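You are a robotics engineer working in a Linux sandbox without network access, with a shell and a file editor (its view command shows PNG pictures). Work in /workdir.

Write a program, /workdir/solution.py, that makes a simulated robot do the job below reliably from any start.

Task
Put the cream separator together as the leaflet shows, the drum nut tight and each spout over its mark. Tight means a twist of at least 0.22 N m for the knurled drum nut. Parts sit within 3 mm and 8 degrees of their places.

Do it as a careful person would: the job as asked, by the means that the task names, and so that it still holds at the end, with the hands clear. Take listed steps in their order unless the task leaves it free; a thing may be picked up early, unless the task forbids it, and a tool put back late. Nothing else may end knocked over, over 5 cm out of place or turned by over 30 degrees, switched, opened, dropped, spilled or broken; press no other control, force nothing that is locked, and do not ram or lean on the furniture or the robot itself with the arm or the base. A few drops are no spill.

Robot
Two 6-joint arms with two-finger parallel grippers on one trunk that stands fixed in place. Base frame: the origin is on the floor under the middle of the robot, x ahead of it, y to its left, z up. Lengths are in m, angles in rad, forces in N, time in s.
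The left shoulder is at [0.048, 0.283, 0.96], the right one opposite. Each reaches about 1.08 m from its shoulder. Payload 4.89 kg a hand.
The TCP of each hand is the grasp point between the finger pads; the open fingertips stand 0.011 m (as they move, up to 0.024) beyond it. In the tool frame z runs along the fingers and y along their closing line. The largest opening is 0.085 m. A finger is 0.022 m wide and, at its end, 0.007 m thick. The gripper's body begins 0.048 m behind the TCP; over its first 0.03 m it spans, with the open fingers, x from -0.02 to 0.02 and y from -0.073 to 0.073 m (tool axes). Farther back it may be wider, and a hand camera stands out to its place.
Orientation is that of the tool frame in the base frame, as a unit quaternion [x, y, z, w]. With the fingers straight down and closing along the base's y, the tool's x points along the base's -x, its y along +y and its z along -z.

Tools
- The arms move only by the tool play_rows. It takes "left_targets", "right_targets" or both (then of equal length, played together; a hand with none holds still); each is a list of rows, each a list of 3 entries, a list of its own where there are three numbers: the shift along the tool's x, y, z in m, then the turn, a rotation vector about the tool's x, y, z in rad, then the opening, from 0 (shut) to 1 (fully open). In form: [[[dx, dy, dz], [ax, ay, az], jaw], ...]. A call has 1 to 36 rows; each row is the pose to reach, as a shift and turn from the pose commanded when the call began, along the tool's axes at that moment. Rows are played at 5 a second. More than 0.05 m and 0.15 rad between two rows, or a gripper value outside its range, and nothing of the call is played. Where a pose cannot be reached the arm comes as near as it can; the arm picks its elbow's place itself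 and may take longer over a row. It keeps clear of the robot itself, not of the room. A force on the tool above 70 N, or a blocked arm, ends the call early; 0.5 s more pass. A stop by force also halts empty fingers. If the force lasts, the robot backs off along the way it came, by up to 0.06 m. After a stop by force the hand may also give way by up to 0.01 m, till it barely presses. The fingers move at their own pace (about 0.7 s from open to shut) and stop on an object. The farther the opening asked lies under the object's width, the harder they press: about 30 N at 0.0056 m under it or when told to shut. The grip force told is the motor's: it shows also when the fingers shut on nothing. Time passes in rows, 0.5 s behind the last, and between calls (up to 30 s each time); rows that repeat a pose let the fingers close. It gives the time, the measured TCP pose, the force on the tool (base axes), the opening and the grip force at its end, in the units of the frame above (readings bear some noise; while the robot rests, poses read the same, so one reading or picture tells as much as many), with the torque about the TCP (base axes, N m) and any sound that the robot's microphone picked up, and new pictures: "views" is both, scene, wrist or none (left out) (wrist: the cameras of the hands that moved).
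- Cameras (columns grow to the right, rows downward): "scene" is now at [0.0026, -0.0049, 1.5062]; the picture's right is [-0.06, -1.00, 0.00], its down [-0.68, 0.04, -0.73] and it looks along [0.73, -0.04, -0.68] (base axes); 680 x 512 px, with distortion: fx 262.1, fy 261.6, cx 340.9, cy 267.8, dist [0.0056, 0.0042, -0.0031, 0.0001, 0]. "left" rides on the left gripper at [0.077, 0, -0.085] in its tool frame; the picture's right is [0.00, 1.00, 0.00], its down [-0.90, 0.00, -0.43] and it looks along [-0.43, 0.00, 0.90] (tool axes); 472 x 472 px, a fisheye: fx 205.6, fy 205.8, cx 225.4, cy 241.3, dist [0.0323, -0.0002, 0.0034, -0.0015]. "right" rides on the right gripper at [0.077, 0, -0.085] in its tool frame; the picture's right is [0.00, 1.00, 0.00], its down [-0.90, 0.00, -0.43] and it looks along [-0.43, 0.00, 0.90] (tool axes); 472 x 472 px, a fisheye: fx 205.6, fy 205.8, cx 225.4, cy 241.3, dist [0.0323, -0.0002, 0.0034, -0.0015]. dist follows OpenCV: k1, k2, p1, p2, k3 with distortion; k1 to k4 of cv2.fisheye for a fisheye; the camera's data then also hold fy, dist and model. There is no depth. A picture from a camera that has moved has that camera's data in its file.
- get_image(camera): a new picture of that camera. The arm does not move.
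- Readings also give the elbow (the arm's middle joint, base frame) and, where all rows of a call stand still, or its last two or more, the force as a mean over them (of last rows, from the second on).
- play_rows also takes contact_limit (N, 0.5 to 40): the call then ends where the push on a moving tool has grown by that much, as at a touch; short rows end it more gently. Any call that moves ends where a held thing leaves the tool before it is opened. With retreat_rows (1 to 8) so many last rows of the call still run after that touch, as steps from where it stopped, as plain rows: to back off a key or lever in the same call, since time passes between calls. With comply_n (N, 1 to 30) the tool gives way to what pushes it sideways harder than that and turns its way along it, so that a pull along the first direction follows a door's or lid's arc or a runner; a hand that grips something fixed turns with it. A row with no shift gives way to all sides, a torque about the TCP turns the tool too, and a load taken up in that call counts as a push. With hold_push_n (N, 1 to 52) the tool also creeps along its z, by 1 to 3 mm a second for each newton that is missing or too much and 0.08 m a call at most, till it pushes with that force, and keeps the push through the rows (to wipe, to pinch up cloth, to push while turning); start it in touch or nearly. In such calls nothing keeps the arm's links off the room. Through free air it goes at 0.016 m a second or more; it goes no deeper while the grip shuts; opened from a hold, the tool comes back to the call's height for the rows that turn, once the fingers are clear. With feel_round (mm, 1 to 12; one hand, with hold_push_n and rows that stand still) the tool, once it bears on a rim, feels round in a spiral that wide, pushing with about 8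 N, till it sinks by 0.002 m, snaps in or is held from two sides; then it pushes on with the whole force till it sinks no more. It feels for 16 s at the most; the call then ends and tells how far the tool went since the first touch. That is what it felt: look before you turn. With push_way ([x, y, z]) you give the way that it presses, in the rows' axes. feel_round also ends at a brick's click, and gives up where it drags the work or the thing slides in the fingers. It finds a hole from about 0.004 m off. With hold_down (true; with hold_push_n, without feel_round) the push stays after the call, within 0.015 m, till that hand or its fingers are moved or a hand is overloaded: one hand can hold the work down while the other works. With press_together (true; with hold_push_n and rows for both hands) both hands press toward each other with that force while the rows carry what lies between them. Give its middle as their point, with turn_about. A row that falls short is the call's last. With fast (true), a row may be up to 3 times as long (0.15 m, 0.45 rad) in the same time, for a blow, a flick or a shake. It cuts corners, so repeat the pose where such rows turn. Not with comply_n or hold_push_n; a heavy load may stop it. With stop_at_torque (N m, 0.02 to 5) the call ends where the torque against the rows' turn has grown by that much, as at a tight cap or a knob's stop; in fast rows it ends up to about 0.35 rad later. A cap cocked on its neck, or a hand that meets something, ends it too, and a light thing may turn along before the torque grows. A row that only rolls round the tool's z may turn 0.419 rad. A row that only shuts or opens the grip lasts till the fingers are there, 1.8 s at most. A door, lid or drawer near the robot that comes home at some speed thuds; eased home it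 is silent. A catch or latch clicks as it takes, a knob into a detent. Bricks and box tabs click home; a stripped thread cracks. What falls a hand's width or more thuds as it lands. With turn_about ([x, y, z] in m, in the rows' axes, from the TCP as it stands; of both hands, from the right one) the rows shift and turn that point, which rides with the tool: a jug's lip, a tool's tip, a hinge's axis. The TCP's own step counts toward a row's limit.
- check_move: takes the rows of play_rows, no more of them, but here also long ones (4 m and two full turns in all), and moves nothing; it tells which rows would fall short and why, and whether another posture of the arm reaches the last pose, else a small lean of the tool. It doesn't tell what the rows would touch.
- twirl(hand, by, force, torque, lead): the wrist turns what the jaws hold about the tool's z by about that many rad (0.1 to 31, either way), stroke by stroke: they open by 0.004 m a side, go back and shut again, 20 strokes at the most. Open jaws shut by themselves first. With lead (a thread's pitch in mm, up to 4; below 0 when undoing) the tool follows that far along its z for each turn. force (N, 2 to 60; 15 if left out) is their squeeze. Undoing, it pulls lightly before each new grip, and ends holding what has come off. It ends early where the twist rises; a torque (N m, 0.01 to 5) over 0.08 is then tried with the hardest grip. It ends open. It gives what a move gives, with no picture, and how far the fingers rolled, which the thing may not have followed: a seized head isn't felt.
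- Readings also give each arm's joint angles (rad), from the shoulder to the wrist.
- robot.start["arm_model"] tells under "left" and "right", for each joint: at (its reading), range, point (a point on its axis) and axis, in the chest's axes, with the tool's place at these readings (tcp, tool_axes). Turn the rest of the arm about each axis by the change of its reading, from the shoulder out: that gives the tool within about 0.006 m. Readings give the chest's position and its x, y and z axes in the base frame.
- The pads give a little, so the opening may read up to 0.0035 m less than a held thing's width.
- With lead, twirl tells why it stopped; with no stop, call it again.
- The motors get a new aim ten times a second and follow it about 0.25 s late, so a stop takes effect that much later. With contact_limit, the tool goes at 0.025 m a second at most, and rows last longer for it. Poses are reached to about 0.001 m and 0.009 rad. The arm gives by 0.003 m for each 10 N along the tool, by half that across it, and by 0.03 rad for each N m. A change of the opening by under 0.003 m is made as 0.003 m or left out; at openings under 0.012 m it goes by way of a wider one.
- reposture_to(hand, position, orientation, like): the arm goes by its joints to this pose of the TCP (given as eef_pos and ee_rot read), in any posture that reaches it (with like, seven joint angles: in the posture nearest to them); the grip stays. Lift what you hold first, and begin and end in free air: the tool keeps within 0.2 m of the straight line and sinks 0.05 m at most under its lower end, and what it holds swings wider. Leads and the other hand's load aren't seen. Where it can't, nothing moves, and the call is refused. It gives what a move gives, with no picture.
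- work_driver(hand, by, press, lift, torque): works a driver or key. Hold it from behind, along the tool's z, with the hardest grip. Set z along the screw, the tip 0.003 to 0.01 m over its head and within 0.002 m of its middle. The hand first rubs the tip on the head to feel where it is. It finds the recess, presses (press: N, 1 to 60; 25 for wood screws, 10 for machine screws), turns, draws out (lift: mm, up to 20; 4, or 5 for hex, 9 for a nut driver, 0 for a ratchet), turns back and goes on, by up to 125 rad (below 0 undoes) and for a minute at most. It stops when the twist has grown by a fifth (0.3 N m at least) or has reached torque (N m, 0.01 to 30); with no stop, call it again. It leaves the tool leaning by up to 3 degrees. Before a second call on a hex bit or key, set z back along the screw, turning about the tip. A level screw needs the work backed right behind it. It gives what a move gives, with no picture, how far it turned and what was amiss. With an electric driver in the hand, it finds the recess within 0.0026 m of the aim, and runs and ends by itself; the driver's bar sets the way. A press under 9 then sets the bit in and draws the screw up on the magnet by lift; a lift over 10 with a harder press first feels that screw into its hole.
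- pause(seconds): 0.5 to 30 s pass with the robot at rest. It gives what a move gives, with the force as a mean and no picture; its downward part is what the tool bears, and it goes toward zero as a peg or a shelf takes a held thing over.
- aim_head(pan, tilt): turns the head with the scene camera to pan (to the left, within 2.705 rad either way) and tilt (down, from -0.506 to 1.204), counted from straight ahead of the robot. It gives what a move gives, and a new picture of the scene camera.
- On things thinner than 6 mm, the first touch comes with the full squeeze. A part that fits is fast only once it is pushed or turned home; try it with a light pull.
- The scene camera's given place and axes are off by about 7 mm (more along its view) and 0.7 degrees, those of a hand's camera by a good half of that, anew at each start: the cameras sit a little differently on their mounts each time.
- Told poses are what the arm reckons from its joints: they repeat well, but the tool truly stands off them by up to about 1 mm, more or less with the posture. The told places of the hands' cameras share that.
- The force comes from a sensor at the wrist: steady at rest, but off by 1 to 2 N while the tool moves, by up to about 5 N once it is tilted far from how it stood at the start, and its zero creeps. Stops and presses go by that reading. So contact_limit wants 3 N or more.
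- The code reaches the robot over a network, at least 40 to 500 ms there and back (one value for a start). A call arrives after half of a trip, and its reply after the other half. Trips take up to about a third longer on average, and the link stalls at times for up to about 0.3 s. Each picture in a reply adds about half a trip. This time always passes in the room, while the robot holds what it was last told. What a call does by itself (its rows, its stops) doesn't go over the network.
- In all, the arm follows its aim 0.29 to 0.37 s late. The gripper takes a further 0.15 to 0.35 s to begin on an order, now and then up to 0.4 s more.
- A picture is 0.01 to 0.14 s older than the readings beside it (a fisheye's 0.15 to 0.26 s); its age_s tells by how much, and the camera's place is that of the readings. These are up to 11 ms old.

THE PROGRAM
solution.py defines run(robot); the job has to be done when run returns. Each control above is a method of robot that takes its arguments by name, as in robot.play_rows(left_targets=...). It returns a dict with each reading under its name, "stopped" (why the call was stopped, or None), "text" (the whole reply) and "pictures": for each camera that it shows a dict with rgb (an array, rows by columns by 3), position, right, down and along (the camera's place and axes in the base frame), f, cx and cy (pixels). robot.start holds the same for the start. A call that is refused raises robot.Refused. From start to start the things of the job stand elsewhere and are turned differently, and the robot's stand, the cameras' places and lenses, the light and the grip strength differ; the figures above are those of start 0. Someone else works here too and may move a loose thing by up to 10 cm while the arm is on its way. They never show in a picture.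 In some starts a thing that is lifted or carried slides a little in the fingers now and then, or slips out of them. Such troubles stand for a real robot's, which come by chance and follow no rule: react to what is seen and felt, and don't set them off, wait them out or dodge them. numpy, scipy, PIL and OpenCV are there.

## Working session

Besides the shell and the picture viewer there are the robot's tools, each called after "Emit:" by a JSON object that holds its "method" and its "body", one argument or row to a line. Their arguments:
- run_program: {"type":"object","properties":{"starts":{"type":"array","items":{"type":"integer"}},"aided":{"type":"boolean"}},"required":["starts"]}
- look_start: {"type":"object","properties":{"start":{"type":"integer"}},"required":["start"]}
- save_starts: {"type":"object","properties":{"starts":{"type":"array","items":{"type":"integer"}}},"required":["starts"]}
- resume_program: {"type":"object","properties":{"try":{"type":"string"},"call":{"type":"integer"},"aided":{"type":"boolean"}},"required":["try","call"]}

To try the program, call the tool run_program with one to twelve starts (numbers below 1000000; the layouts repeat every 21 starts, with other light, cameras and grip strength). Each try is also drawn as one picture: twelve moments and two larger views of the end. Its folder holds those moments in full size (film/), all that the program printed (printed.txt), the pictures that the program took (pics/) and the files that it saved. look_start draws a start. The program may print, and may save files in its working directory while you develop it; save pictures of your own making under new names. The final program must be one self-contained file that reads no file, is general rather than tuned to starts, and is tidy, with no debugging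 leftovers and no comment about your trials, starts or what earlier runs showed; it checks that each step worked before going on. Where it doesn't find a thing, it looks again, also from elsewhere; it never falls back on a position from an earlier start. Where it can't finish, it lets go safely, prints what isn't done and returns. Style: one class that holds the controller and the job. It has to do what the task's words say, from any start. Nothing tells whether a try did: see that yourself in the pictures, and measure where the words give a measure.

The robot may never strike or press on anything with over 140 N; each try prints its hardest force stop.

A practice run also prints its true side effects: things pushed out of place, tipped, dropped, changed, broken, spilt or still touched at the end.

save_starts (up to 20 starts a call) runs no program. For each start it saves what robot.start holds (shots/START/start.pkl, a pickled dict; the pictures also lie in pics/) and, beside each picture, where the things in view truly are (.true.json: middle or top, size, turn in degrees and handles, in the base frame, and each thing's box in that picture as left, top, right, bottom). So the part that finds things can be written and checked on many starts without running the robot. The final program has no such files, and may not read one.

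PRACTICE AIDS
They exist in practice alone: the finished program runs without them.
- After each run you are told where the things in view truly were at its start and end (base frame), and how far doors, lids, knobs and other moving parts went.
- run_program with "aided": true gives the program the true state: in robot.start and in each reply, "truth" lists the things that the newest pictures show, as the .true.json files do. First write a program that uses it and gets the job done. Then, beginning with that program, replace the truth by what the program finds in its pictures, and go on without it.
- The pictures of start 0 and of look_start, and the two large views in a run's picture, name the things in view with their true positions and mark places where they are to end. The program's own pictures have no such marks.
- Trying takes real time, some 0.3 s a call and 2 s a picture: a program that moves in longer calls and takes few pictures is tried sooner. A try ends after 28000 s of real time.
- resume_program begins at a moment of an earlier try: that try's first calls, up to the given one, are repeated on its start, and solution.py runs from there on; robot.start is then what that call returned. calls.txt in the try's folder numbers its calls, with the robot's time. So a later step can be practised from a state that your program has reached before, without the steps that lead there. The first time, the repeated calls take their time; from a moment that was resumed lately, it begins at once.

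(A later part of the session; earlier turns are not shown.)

Emit:
{"method": "run_program", "body": {
  "starts": [12,13,14,15,16,17,18,19,20,2,4,10],
  "aided": true
}}

```text
start 12: the program ran to its end; ended at 1526 s after 597 calls; force stops 0; side effects: none; picture: runs/023_start12/film.png
truly, at the start (base frame, m): drum bottom middle [0.701, 0.154, 0.779], turned 112.0 degrees; disc stack middle [0.731, 0.336, 0.764], turned 167.0 degrees; parting cone middle [0.635, 0.297, 0.758], turned -89.0 degrees; drum hood middle [0.644, 0.013, 0.77], turned -148.0 degrees; milk spout middle [0.656, -0.224, 0.754], turned -56.0 degrees; cream spout middle [0.968, 0.216, 0.754], turned 147.0 degrees; float chamber middle [0.933, -0.156, 0.76], turned 96.0 degrees; milk float middle [0.717, 0.477, 0.752], turned 173.0 degrees; supply tank middle [0.905, -0.374, 0.781], turned -20.0 degrees; tank tap middle [0.821, -0.189, 0.785], turned -123.0 degrees; knurled drum nut middle [0.644, 0.397, 0.747], turned 61.0 degrees; tap holder middle [0.695, -0.39, 0.756], turned -90.0 degrees
truly, at the end (base frame, m): milk spout middle [0.777, 0.028, 0.854], turned -140.0 degrees; cream spout middle [0.777, -0.027, 0.876], turned -40.0 degrees; float chamber middle [0.8, 0.0, 0.904], turned 117.0 degrees; milk float middle [0.8, 0.0, 0.913], turned 114.0 degrees; supply tank middle [0.8, -0.001, 0.959], turned -2.0 degrees; tank tap middle [0.8, 0.0, 0.977], turned -103.0 degrees; tap holder middle [0.695, -0.39, 0.756], turned -90.0 degrees
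Trying again: the disc stack was dropped.
Trying again: the drum nut was dropped.
Trying again: the milk spout was dropped.
seated 11 calls 597 time 1525.9 real 1825

start 13: the program ran to its end; ended at 5233 s after 1963 calls; force stops 0; side effects: cs nut on the floor; picture: runs/023_start13/film.png
truly, at the start (base frame, m): drum bottom middle [0.671, -0.063, 0.779], turned -174.0 degrees; disc stack middle [0.639, 0.318, 0.764], turned -134.0 degrees; parting cone middle [0.701, 0.111, 0.758], turned 13.0 degrees; drum hood middle [0.833, 0.138, 0.77], turned 174.0 degrees; milk spout middle [0.671, -0.233, 0.754], turned 177.0 degrees; cream spout middle [1.075, 0.124, 0.754], turned -9.0 degrees; float chamber middle [0.938, -0.311, 0.76], turned -2.0 degrees; milk float middle [0.874, 0.38, 0.752], turned -71.0 degrees; supply tank middle [0.92, -0.572, 0.781], turned -110.0 degrees; tank tap middle [0.784, -0.36, 0.785], turned 43.0 degrees; knurled drum nut middle [0.843, 0.226, 0.747], turned 164.0 degrees; tap holder middle [0.695, -0.49, 0.756], turned -90.0 degrees
truly, at the end (base frame, m): drum bottom middle [0.8, -0.1, 0.855], turned 144.0 degrees; drum hood middle [0.799, -0.1, 0.852], turned 164.0 degrees; milk spout middle [0.671, -0.233, 0.754], turned 177.0 degrees; cream spout middle [1.075, 0.124, 0.754], turned -9.0 degrees; float chamber middle [0.938, -0.311, 0.76], turned -2.0 degrees; milk float middle [0.874, 0.38, 0.752], turned -71.0 degrees; supply tank middle [0.92, -0.572, 0.781], turned -110.0 degrees; tank tap middle [0.784, -0.36, 0.785], turned 43.0 degrees; knurled drum nut middle [0.722, -0.698, 0.018], turned 132.0 degrees; tap holder middle [0.695, -0.49, 0.756], turned -90.0 degrees
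Trying again: the drum nut was dropped.
Trying again: there is no way to take hold of the drum nut.
Trying again: there is no way to take hold of the drum nut.
Trying again: there is no way to take hold of the drum nut.
Trying again: the drum nut is not where it was.
Trying again: there is no way to take hold of the drum nut.
Trying again: the drum nut is not where it was.
Trying again: there is no way to take hold of the drum nut.
Trying again: the drum nut is not where it was.
Trying again: there is no way to take hold of the drum nut.
Trying again: there is no way to take hold of the drum nut.
Trying again: there is no way to take hold of the drum nut.
Trying again: there is no way to take hold of the drum nut.
Trying again: there is no way to take hold of the drum nut.
Trying again: there is no way to take hold of the drum nut.
Trying again: there is no way to take hold of the drum nut.
Trying again: there is no way to take hold of the drum nut.
Trying again: there is no way to take hold of the drum nut.
Trying again: there is no way to take hold of the drum nut.
Trying again: there is no way to take hold of the drum nut.
Trying again: there is no way to take hold of the drum nut.
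Trying again: there is no way to take hold of the drum nut.
Stopped: the drum nut could not be seated.
Not in place: drum nut, milk spout, cream spout, float chamber, milk float, supply tank, tank tap
seated 4 calls 1963 time 5232.5 real 4556

start 14: the program ran to its end; ended at 1476 s after 655 calls; force stops 0; side effects: none; picture: runs/023_start14/film.png
truly, at the start (base frame, m): drum bottom middle [0.67, 0.146, 0.779], turned -42.0 degrees; disc stack middle [0.877, 0.384, 0.764], turned -97.0 degrees; parting cone middle [0.7, 0.395, 0.758], turned -81.0 degrees; drum hood middle [0.903, 0.11, 0.77], turned -63.0 degrees; milk spout middle [0.67, -0.156, 0.754], turned -62.0 degrees; cream spout middle [1.028, 0.303, 0.754], turned 174.0 degrees; float chamber middle [0.92, -0.159, 0.76], turned 0.0 degrees; milk float middle [0.795, 0.205, 0.752], turned 90.0 degrees; supply tank middle [0.871, -0.472, 0.781], turned 62.0 degrees; tank tap middle [0.819, -0.301, 0.785], turned 46.0 degrees; knurled drum nut middle [0.882, 0.527, 0.747], turned 40.0 degrees; tap holder middle [0.695, -0.39, 0.756], turned -90.0 degrees
truly, at the end (base frame, m): milk spout middle [0.777, 0.028, 0.854], turned -141.0 degrees; cream spout middle [0.777, -0.027, 0.876], turned -41.0 degrees; float chamber middle [0.8, 0.0, 0.904], turned 19.0 degrees; milk float middle [0.8, -0.001, 0.913], turned 70.0 degrees; supply tank middle [0.8, 0.0, 0.959], turned 137.0 degrees; tank tap middle [0.799, 0.0, 0.977], turned 20.0 degrees; tap holder middle [0.695, -0.39, 0.756], turned -90.0 degrees
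Trying again: the parting cone was dropped.
Trying again: the drum hood slipped out of the fingers.
Trying again: the drum hood slipped out of the fingers.
Trying again: the drum hood slipped out of the fingers.
Trying again: the drum nut was dropped.
Trying again: the float chamber was dropped.
Trying again: the supply tank was dropped.
Trying again: the tank tap was dropped.
seated 11 calls 655 time 1475.8 real 1822

start 15: the program ran to its end; ended at 7116 s after 2770 calls; force stops 0; side effects: none; picture: runs/023_start15/film.png
truly, at the start (base frame, m): drum bottom middle [0.645, 0.242, 0.779], turned 114.0 degrees; disc stack middle [0.692, 0.434, 0.764], turned 158.0 degrees; parting cone middle [0.82, 0.458, 0.758], turned 9.0 degrees; drum hood middle [0.659, 0.082, 0.77], turned 127.0 degrees; milk spout middle [0.703, -0.122, 0.754], turned -89.0 degrees; cream spout middle [0.973, 0.384, 0.754], turned -20.0 degrees; float chamber middle [0.928, -0.086, 0.76], turned -87.0 degrees; milk float middle [0.935, 0.18, 0.752], turned -83.0 degrees; supply tank middle [0.854, -0.342, 0.781], turned -108.0 degrees; tank tap middle [0.777, -0.007, 0.785], turned -171.0 degrees; knurled drum nut middle [0.819, 0.33, 0.747], turned -86.0 degrees; tap holder middle [0.695, -0.29, 0.756], turned -90.0 degrees
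truly, at the end (base frame, m): drum bottom middle [0.759, 0.308, 0.765], turned -157.0 degrees; disc stack middle [0.692, 0.434, 0.764], turned 158.0 degrees; parting cone middle [0.82, 0.458, 0.758], turned 9.0 degrees; drum hood middle [0.659, 0.082, 0.77], turned 127.0 degrees; milk spout middle [0.703, -0.122, 0.754], turned -89.0 degrees; cream spout middle [0.973, 0.384, 0.754], turned -20.0 degrees; float chamber middle [0.928, -0.086, 0.76], turned -87.0 degrees; milk float middle [0.935, 0.18, 0.752], turned -83.0 degrees; supply tank middle [0.854, -0.342, 0.781], turned -108.0 degrees; tank tap middle [0.777, -0.007, 0.785], turned -171.0 degrees; knurled drum nut middle [0.819, 0.33, 0.747], turned -86.0 degrees
Trying again: the drum bottom was dropped.
Trying again: there is no way to take hold of the drum bottom.
Trying again: there is no way to take hold of the drum bottom.
Trying again: there is no way to take hold of the drum bottom.
Trying again: there is no way to take hold of the drum bottom.
Trying again: there is no way to take hold of the drum bottom.
Trying again: there is no way to take hold of the drum bottom.
Trying again: there is no way to take hold of the drum bottom.
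Trying again: there is no way to take hold of the drum bottom.
Trying again: there is no way to take hold of the drum bottom.
Trying again: there is no way to take hold of the drum bottom.
Trying again: there is no way to take hold of the drum bottom.
Trying again: there is no way to take hold of the drum bottom.
Trying again: there is no way to take hold of the drum bottom.
Trying again: there is no way to take hold of the drum bottom.
Trying again: there is no way to take hold of the drum bottom.
Trying again: there is no way to take hold of the drum bottom.
Trying again: there is no way to take hold of the drum bottom.
Trying again: there is no way to take hold of the drum bottom.
Trying again: there is no way to take hold of the drum bottom.
Trying again: there is no way to take hold of the drum bottom.
Trying again: there is no way to take hold of the drum bottom.
Trying again: there is no way to take hold of the drum bottom.
Trying again: there is no way to take hold of the drum bottom.
Trying again: there is no way to take hold of the drum bottom.
Trying again: there is no way to take hold of the drum bottom.
Trying again: there is no way to take hold of the drum bottom.
Stopped: the drum bottom could not be seated.
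Not in place: drum bottom, disc stack, parting cone, drum hood, drum nut, milk spout, cream spout, float chamber, milk float, supply tank, tank tap
seated 0 calls 2770 time 7116.3 real 6175

start 16: the program ran to its end; ended at 2445 s after 971 calls; force stops 0; side effects: cs chamber was dropped, not set down; cs tank was dropped, not set down; cs hood was dropped, not set down; picture: runs/023_start16/film.png
truly, at the start (base frame, m): drum bottom middle [0.643, 0.111, 0.779], turned 90.0 degrees; disc stack middle [0.919, 0.19, 0.764], turned -77.0 degrees; parting cone middle [0.768, 0.402, 0.758], turned -23.0 degrees; drum hood middle [0.763, 0.211, 0.77], turned 67.0 degrees; milk spout middle [0.672, -0.148, 0.754], turned -4.0 degrees; cream spout middle [1.051, 0.419, 0.754], turned 81.0 degrees; float chamber middle [0.905, -0.085, 0.76], turned -73.0 degrees; milk float middle [0.883, 0.417, 0.752], turned 44.0 degrees; supply tank middle [0.883, -0.416, 0.781], turned -81.0 degrees; tank tap middle [0.816, -0.198, 0.785], turned -149.0 degrees; knurled drum nut middle [0.679, 0.376, 0.747], turned 108.0 degrees; tap holder middle [0.695, -0.34, 0.756], turned -90.0 degrees
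truly, at the end (base frame, m): milk spout middle [0.777, 0.079, 0.854], turned -140.0 degrees; cream spout middle [0.776, 0.024, 0.876], turned -40.0 degrees; float chamber middle [0.8, 0.051, 0.904], turned -53.0 degrees; supply tank middle [0.8, 0.05, 0.959], turned 109.0 degrees; tank tap middle [0.801, 0.05, 0.977], turned 94.0 degrees; tap holder middle [0.695, -0.34, 0.756], turned -90.0 degrees
Trying again: the drum bottom was dropped.
Trying again: the drum hood was dropped.
Trying again: the drum hood slipped out of the fingers.
Trying again: the drum nut was dropped.
Trying again: the drum nut is upside down.
Trying again: the drum nut slipped out of the fingers.
Trying again: the milk spout was dropped.
Trying again: the cream spout slipped out of the fingers.
Trying again: the float chamber was dropped.
Trying again: the milk float was dropped.
Trying again: the supply tank was dropped.
Trying again: the tank tap is not where it was.
Trying again: the tank tap was dropped.
Trying again: the tank tap does not seem to sit in its place.
Stopped: the tank tap could not be seated.
Not in place: tank tap
seated 10 calls 971 time 2444.8 real 2645

start 17: the program ran to its end; ended at 4068 s after 1493 calls; force stops 0; side effects: none; picture: runs/023_start17/film.png
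truly, at the start (base frame, m): drum bottom middle [0.642, 0.057, 0.779], turned 75.0 degrees; disc stack middle [0.647, 0.267, 0.764], turned -33.0 degrees; parting cone middle [0.652, 0.387, 0.758], turned 18.0 degrees; drum hood middle [0.809, 0.174, 0.77], turned 140.0 degrees; milk spout middle [0.713, -0.234, 0.754], turned -97.0 degrees; cream spout middle [1.064, 0.293, 0.754], turned 161.0 degrees; float chamber middle [0.919, -0.119, 0.76], turned 167.0 degrees; milk float middle [0.746, 0.404, 0.752], turned -109.0 degrees; supply tank middle [0.969, -0.427, 0.781], turned -115.0 degrees; tank tap middle [0.799, -0.423, 0.785], turned 71.0 degrees; knurled drum nut middle [0.919, 0.417, 0.747], turned -98.0 degrees; tap holder middle [0.695, -0.39, 0.756], turned -90.0 degrees
truly, at the end (base frame, m): milk spout middle [0.777, 0.028, 0.854], turned -140.0 degrees; cream spout middle [0.776, -0.027, 0.876], turned -40.0 degrees; float chamber middle [0.8, 0.001, 0.904], turned 95.0 degrees; milk float middle [0.795, 0.004, 0.914], turned 107.0 degrees; supply tank middle [0.969, -0.427, 0.781], turned -115.0 degrees; tank tap middle [0.799, -0.423, 0.785], turned 71.0 degrees; tap holder middle [0.695, -0.39, 0.756], turned -90.0 degrees
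Trying again: the drum bottom was dropped.
Trying again: the drum hood was dropped.
Trying again: the milk spout was dropped.
Trying again: the float chamber was dropped.
Trying again: the milk float was dropped.
Trying again: the milk float is not where it was.
Trying again: the milk float is not between the fingers.
Trying again: the milk float has moved.
Trying again: the milk float is not between the fingers.
Trying again: the milk float is not where it was.
Trying again: the milk float is not where it was.
Trying again: the milk float is not where it was.
Stopped: the milk float is lost.
Not in place: milk float, supply tank, tank tap
seated 8 calls 1493 time 4067.8 real 3930

start 18: the program ran to its end; ended at 3217 s after 1168 calls; force stops 0; side effects: none; picture: runs/023_start18/film.png
truly, at the start (base frame, m): drum bottom middle [0.782, 0.157, 0.779], turned -83.0 degrees; disc stack middle [0.869, 0.324, 0.764], turned -124.0 degrees; parting cone middle [0.756, 0.275, 0.758], turned 126.0 degrees; drum hood middle [1.008, 0.282, 0.77], turned -83.0 degrees; milk spout middle [0.743, -0.284, 0.754], turned 171.0 degrees; cream spout middle [1.01, 0.133, 0.754], turned -97.0 degrees; float chamber middle [0.912, -0.276, 0.76], turned -94.0 degrees; milk float middle [0.663, 0.377, 0.752], turned -39.0 degrees; supply tank middle [0.921, -0.511, 0.781], turned 175.0 degrees; tank tap middle [0.759, -0.462, 0.785], turned -157.0 degrees; knurled drum nut middle [0.673, 0.014, 0.747], turned 59.0 degrees; tap holder middle [0.695, -0.44, 0.756], turned -90.0 degrees
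truly, at the end (base frame, m): milk spout middle [0.778, -0.022, 0.854], turned -140.0 degrees; cream spout middle [0.777, -0.077, 0.876], turned -40.0 degrees; float chamber middle [0.8, -0.05, 0.904], turned -74.0 degrees; supply tank middle [0.801, -0.05, 0.959], turned -142.0 degrees; tap holder middle [0.695, -0.44, 0.756], turned -90.0 degrees
Trying again: the cream spout was dropped.
Trying again: the cream spout slipped out of the fingers.
Trying again: the milk float was dropped.
Trying again: the supply tank was dropped.
Trying again: the tank tap was dropped.
Trying again: there is no way to take hold of the tank tap.
Trying again: there is no way to take hold of the tank tap.
Trying again: there is no way to take hold of the tank tap.
Trying again: there is no way to take hold of the tank tap.
Trying again: there is no way to take hold of the tank tap.
Trying again: there is no way to take hold of the tank tap.
Trying again: there is no way to take hold of the tank tap.
Trying again: there is no way to take hold of the tank tap.
Trying again: there is no way to take hold of the tank tap.
Trying again: there is no way to take hold of the tank tap.
Stopped: the tank tap could not be seated.
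Not in place: tank tap
seated 10 calls 1168 time 3216.3 real 3210

start 19: the program ran to its end; ended at 1537 s after 559 calls; force stops 0; side effects: none; picture: runs/023_start19/film.png
truly, at the start (base frame, m): drum bottom middle [0.704, 0.268, 0.779], turned -168.0 degrees; disc stack middle [0.808, 0.589, 0.764], turned -96.0 degrees; parting cone middle [0.694, 0.63, 0.758], turned 10.0 degrees; drum hood middle [0.888, 0.199, 0.77], turned 162.0 degrees; milk spout middle [0.669, -0.061, 0.754], turned -7.0 degrees; cream spout middle [0.98, 0.346, 0.754], turned 85.0 degrees; float chamber middle [0.856, -0.089, 0.76], turned 138.0 degrees; milk float middle [0.603, 0.334, 0.752], turned 78.0 degrees; supply tank middle [0.876, -0.323, 0.781], turned 52.0 degrees; tank tap middle [0.721, -0.214, 0.785], turned 141.0 degrees; knurled drum nut middle [0.68, 0.391, 0.747], turned -130.0 degrees; tap holder middle [0.695, -0.29, 0.756], turned -90.0 degrees
truly, at the end (base frame, m): milk spout middle [0.777, 0.128, 0.854], turned -140.0 degrees; cream spout middle [0.777, 0.072, 0.876], turned -40.0 degrees; float chamber middle [0.801, 0.1, 0.904], turned 148.0 degrees; milk float middle [0.8, 0.1, 0.913], turned 58.0 degrees; supply tank middle [0.8, 0.1, 0.959], turned 83.0 degrees; tank tap middle [0.801, 0.1, 0.977], turned 167.0 degrees
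Trying again: the disc stack was dropped.
Trying again: the disc stack slipped out of the fingers.
Trying again: the parting cone was dropped.
seated 11 calls 559 time 1536.8 real 1764

start 20: the program ran to its end; ended at 1559 s after 594 calls; force stops 0; side effects: none; picture: runs/023_start20/film.png
truly, at the start (base frame, m): drum bottom middle [0.676, 0.163, 0.779], turned -78.0 degrees; disc stack middle [0.722, 0.494, 0.764], turned -83.0 degrees; parting cone middle [0.833, 0.384, 0.758], turned 51.0 degrees; drum hood middle [0.92, 0.099, 0.77], turned 160.0 degrees; milk spout middle [0.662, -0.125, 0.754], turned -134.0 degrees; cream spout middle [1.018, 0.286, 0.754], turned 66.0 degrees; float chamber middle [0.87, -0.216, 0.76], turned 169.0 degrees; milk float middle [0.591, 0.356, 0.752], turned -36.0 degrees; supply tank middle [0.882, -0.402, 0.781], turned -90.0 degrees; tank tap middle [0.725, -0.313, 0.785], turned 42.0 degrees; knurled drum nut middle [0.78, 0.285, 0.747], turned -61.0 degrees; tap holder middle [0.695, -0.39, 0.756], turned -90.0 degrees
truly, at the end (base frame, m): milk spout middle [0.777, 0.028, 0.854], turned -140.0 degrees; cream spout middle [0.777, -0.028, 0.876], turned -40.0 degrees; float chamber middle [0.8, 0.0, 0.904], turned -171.0 degrees; milk float middle [0.8, 0.0, 0.913], turned -76.0 degrees; supply tank middle [0.8, 0.0, 0.959], turned -49.0 degrees; tank tap middle [0.8, 0.0, 0.977], turned 62.0 degrees; tap holder middle [0.695, -0.39, 0.756], turned -90.0 degrees
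Trying again: the drum bottom was dropped.
Trying again: the disc stack was dropped.
Trying again: the milk spout was dropped.
Trying again: the cream spout was dropped.
seated 11 calls 594 time 1559.1 real 1813

start 2: the program ran to its end; ended at 1307 s after 530 calls; force stops 0; side effects: none; picture: runs/023_start2/film.png
truly, at the start (base frame, m): drum bottom middle [0.655, 0.0, 0.779], turned 84.0 degrees; disc stack middle [0.738, 0.194, 0.764], turned 133.0 degrees; parting cone middle [0.772, 0.326, 0.758], turned -76.0 degrees; drum hood middle [0.941, 0.017, 0.77], turned 25.0 degrees; milk spout middle [0.667, -0.215, 0.754], turned 31.0 degrees; cream spout middle [0.992, 0.319, 0.754], turned 83.0 degrees; float chamber middle [0.865, -0.144, 0.76], turned -94.0 degrees; milk float middle [0.632, 0.411, 0.752], turned -119.0 degrees; supply tank middle [0.931, -0.373, 0.781], turned -113.0 degrees; tank tap middle [0.748, -0.536, 0.785], turned -91.0 degrees; knurled drum nut middle [0.834, 0.502, 0.747], turned 77.0 degrees; tap holder middle [0.695, -0.39, 0.756], turned -90.0 degrees
truly, at the end (base frame, m): milk spout middle [0.777, 0.028, 0.854], turned -140.0 degrees; cream spout middle [0.777, -0.027, 0.876], turned -39.0 degrees; float chamber middle [0.8, 0.0, 0.904], turned -84.0 degrees; supply tank middle [0.8, 0.0, 0.959], turned -23.0 degrees; tank tap middle [0.799, 0.0, 0.977], turned -114.0 degrees; tap holder middle [0.695, -0.39, 0.756], turned -90.0 degrees
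Trying again: the drum bottom was dropped.
Trying again: the disc stack was dropped.
Trying again: the supply tank was dropped.
Trying again: the tank tap was dropped.
Trying again: the tank tap does not seem to sit in its place.
seated 11 calls 530 time 1306.5 real 1603

start 4: the program ran to its end; ended at 1590 s after 686 calls; force stops 0; side effects: none; picture: runs/023_start4/film.png
truly, at the start (base frame, m): drum bottom middle [0.953, -0.057, 0.779], turned -24.0 degrees; disc stack middle [0.804, 0.156, 0.764], turned 84.0 degrees; parting cone middle [0.648, 0.327, 0.758], turned -32.0 degrees; drum hood middle [0.641, -0.061, 0.77], turned 108.0 degrees; milk spout middle [0.695, -0.303, 0.754], turned -38.0 degrees; cream spout middle [1.023, 0.126, 0.754], turned 108.0 degrees; float chamber middle [0.949, -0.292, 0.76], turned 96.0 degrees; milk float middle [0.751, 0.059, 0.752], turned 137.0 degrees; supply tank middle [0.862, -0.568, 0.781], turned 117.0 degrees; tank tap middle [0.974, -0.397, 0.785], turned 42.0 degrees; knurled drum nut middle [0.854, 0.338, 0.747], turned -42.0 degrees; tap holder middle [0.695, -0.49, 0.756], turned -90.0 degrees
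truly, at the end (base frame, m): milk spout middle [0.778, -0.072, 0.854], turned -140.0 degrees; cream spout middle [0.777, -0.127, 0.876], turned -40.0 degrees; float chamber middle [0.8, -0.1, 0.904], turned 106.0 degrees; supply tank middle [0.8, -0.1, 0.959], turned 154.0 degrees; tank tap middle [0.8, -0.099, 0.977], turned -25.0 degrees; tap holder middle [0.695, -0.49, 0.756], turned -90.0 degrees
Trying again: the parting cone was dropped.
Trying again: the milk spout was dropped.
Trying again: the supply tank was dropped.
Trying again: the tank tap was dropped.
seated 11 calls 686 time 1590.2 real 1898

start 10: the program ran to its end; ended at 3024 s after 1199 calls; force stops 0; side effects: none; picture: runs/023_start10/film.png
truly, at the start (base frame, m): drum bottom middle [0.668, 0.082, 0.779], turned -38.0 degrees; disc stack middle [0.849, 0.22, 0.764], turned -36.0 degrees; parting cone middle [0.754, 0.437, 0.758], turned -154.0 degrees; drum hood middle [0.936, 0.096, 0.77], turned 150.0 degrees; milk spout middle [0.715, -0.157, 0.754], turned -179.0 degrees; cream spout middle [0.984, 0.395, 0.754], turned 84.0 degrees; float chamber middle [0.9, -0.164, 0.76], turned 177.0 degrees; milk float middle [0.728, 0.325, 0.752], turned 117.0 degrees; supply tank middle [0.982, -0.363, 0.781], turned -105.0 degrees; tank tap middle [0.785, -0.412, 0.785], turned 75.0 degrees; knurled drum nut middle [0.637, 0.366, 0.747], turned 106.0 degrees; tap holder middle [0.695, -0.34, 0.756], turned -90.0 degrees
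truly, at the end (base frame, m): milk spout middle [0.777, 0.078, 0.854], turned -140.0 degrees; cream spout middle [0.777, 0.023, 0.876], turned -41.0 degrees; float chamber middle [0.801, 0.05, 0.904], turned 150.0 degrees; milk float middle [0.784, 0.174, 0.753], turned 97.0 degrees; supply tank middle [0.982, -0.363, 0.781], turned -105.0 degrees; tank tap middle [0.785, -0.412, 0.785], turned 75.0 degrees; tap holder middle [0.695, -0.34, 0.756], turned -90.0 degrees
Trying again: the disc stack was dropped.
Trying again: the parting cone was dropped.
Trying again: the drum nut was dropped.
Trying again: the milk spout was dropped.
Trying again: the float chamber was dropped.
Trying again: the milk float was dropped.
Trying again: the milk float is not where it was.
Trying again: the milk float is not where it was.
Trying again: the milk float is not where it was.
Stopped: the milk float is lost.
Not in place: milk float, supply tank, tank tap
seated 8 calls 1199 time 3023.4 real 3087
```

```bash
cd /workdir; cp dev/solution_v6.py solution.py; python dev/sum.py 023 13 15 16 17 18 10 14 | cut -c1-470
```

```text
023_start10 seated 8 easy 3
  #78 disc stack r11 z176: <.14 19,33,132/115 T30,26,74/79> <.10 151,338,27/20 T30,26,74/79> <.09 140,342,30/23 T30,26,74/79> !is not to be seen <.01 171,-447,74/59 T30,26,74/79> <.10 146,338,32/22 T30,26,74/79> <.09 142,340,30/20 T30,26,74/79> <.31 12,10,114/78 T30,26,74/79> l0w28l40^40 OK
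  #263 parting cone r59 z176: <.01 192,-26,41/129 T?> <.59 -136,561,37/179 T?> l2w70l176^3 <.45 -125,536,33/121 T-141,537,-24/120> put l1w33l96^25 <.62 -138,543,0/0 ok> put l0w33l0^0 OK
  #651 milk float r40 z207: <.31 -21,123,24/178 T-16,124,-12/141> <.15 -17,125,2/5 T-16,124,-12/141> <.15 -49,87,89/60 T-16,124,-12/141> l1w49l128^50 !is not where it was <.17 -17,126,2/3 T-16,124,-12/141> <.14 -56,75,113/59 T-16,124,-12/141> <.18 -21,123,22/176 T-16,124,-12/141> l1w49l128^48 !is not where it was <.17 -17,125,3/3 T-16,124,-12/141> <.11 -56,71,118/59 T-16,124,-12/141> <.16 -16,127,0/3 T-16,124,-12/141> l0w14l8^8 !is not where it was <.10 -17,125,3/3 
023_start13 seated 4 easy 0
  #166 drum nut r11 z176: <.12 -126,-88,20/102 T-78,-598,-747/90> <.13 -44,712,17/90 T-78,-598,-747/90> <.30 249,680,18/86 T-78,-598,-747/90> PUSH !there is no way to take <.29 402,659,18/90 T-78,-598,-747/90> <.22 128,632,18/91 T-78,-598,-747/90> <.17 158,-641,15/88 T-78,-598,-747/90> <.17 -117,-78,30/54 T-78,-598,-747/90> PUSH !there is no way to take <.26 252,685,16/87 T-78,-598,-747/90> <.09 -6,689,17/90 T-78,-598,-747/90> <.18 -118,-60,25/57 T-78,-598,-747/90> 
023_start14 seated 11 easy 5
  #250 drum nut r149 z36: <.58 66,146,14/179 T66,145,0/0> l0w36l0^0 OK
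023_start15 seated 0 easy 0
  #55 drum bottom r61 z129: <.10 -101,-180,71/132 T-41,208,-51/122> <.20 231,-103,46/76 T-41,208,-51/122> <.18 222,-281,40/59 T-41,208,-51/122> <.11 -60,-221,26/12 T-41,208,-51/122> PUSH !there is no way to take <.18 221,-192,39/59 T-41,208,-51/122> <.20 222,-58,37/55 T-41,208,-51/122> <.14 314,-230,46/121 T-41,208,-51/122> <.13 -89,-190,74/132 T-41,208,-51/122> <.09 -59,-224,29/11 T-41,208,-51/122> <.06 -126,-621,44/81 T-41,208,-51/122> PUSH !there is no way to tak
023_start16 seated 10 easy 5
  #55 drum bottom r12 z129: <.37 1,4,92/28 T3,22,69/28> l0w20l32^4 OK
  #205 drum hood r466 z75: <.41 8,443,46/116 T22,466,-31/116> l1w42l112^4 <.46 21,504,0/0 ok> put l0w42l0^0 OK
  #368 drum nut r153 z38: <.55 37,144,15/179 T37,144,0/180> l2w36l160^21 <.40 45,160,19/90 T43,152,-2/90> put l1w36l96^6 <.60 43,158,1/1 ok> put l0w36l0^0 OK
  #849 !is not where it was <.36 23,-272,6/84 T28,-316,-9/84> r0w26l64^20 <.39 -25,-219,5/84 T-9,-260,-10/84> r0w26l64^20 !does not seem to sit in <.46 1,0,193/0 ok> !could not be seated LOST
023_start17 seated 8 easy 2
  #151 drum hood r67 z176: <.45 0,130,45/117 T3,157,-32/116> l1w42l80^37 put l0w42l0^0 OK
  #451 milk float r19 z206: <.33 1,0,183/142 T-5,4,143/141> <.35 1,0,183/142 T-5,4,143/141> l1w49l104^37 !is not where it was <.21 -4,3,176/38 T-5,4,143/141> <.18 1,0,184/142 T-5,4,143/141> <.18 -5,3,172/27 T-5,4,143/141> r0w14l32^6 !is not between the finge <.23 -4,3,176/38 T-5,4,143/141> <.23 -4,3,175/39 T-5,4,143/141> <.22 1,0,184/142 T-5,4,143/141> <.19 -5,3,176/38 T-5,4,143/141> r0w14l32^6 !has moved <.22 -4,3,176/38 T-5,4,143/141> <.24 -4,3,175/39 T-5,4,143/14
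023_start18 seated 11 easy 3
  #212 cream spout r40 z178: <.05 13,48,188/129 T0,261,0/180> <.66 56,216,29/180 T0,261,0/180> r0w22l0^0 OK
  #632 tank tap r44 z252: <.25 3,-57,195/67 T-21,-20,180/84> <.02 -111,-36,75/44 T-21,-20,180/84> <.02 -230,604,2/83 T-21,-20,180/84> <.30 3,-58,198/84 T-21,-20,180/84> PUSH !there is no way to take <.34 4,-58,198/84 T-21,-20,180/84> <.02 -165,249,9/88 T-21,-20,180/84> <.03 -230,548,3/83 T-21,-20,180/84> <.30 4,-58,199/86 T-21,-20,180/84> PUSH !there is no way to take <.34 4,-58,198/84 T-21,-20,180/84> PUSH !there is no way to take <.35 4,-58,198/84 T-21,-20,180/84>
```

```bash
cd /workdir && cmp solution.py dev/solution_v6.py && echo same && wc solution.py && ls && ls dev src && grep -n "open(\|import \|imwrite\|debug\|truth" solution.py | head -40
```

```text
same
 1849 10951 91584 solution.py
__pycache__
dev
pics
runs
shots
solution.py
src
start0
dev:
__pycache__
base.py
build.sh
bundle.py
cal0.pkl
cal0.py
cal1.py
cal6.pkl
cal_tmp.pkl
caltest.py
debug.py
drops.py
ed.py
err.py
explore1.py
explore2.py
final.py
fit.py
geo.py
heat.py
lg.py
loc.py
nutflip.py
o.png
o1.txt
o2.txt
plan_all.py
sheet.py
solution_v5.py
solution_v6.py
src_v1
src_v2
src_v3
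src_v4
src_v5
src_v6
sum.py
t1.py
t2.py
t3.py
t4.py
t5.py
t6.py
truecal.pkl
truecal.py
truth.py
under.pkl
vis.py
x.py

src:
a_head.py
b_colours.py
b_job.py
c_funcs.py
d_kin.py
e_class.py
7:from collections import namedtuple
8:from contextlib import suppress
9:from itertools import product
10:from types import SimpleNamespace
12:import cv2
13:import numpy as np
14:from scipy.optimize import least_squares
15:from scipy.spatial import ConvexHull, cKDTree
16:from scipy.spatial.transform import Rotation
```

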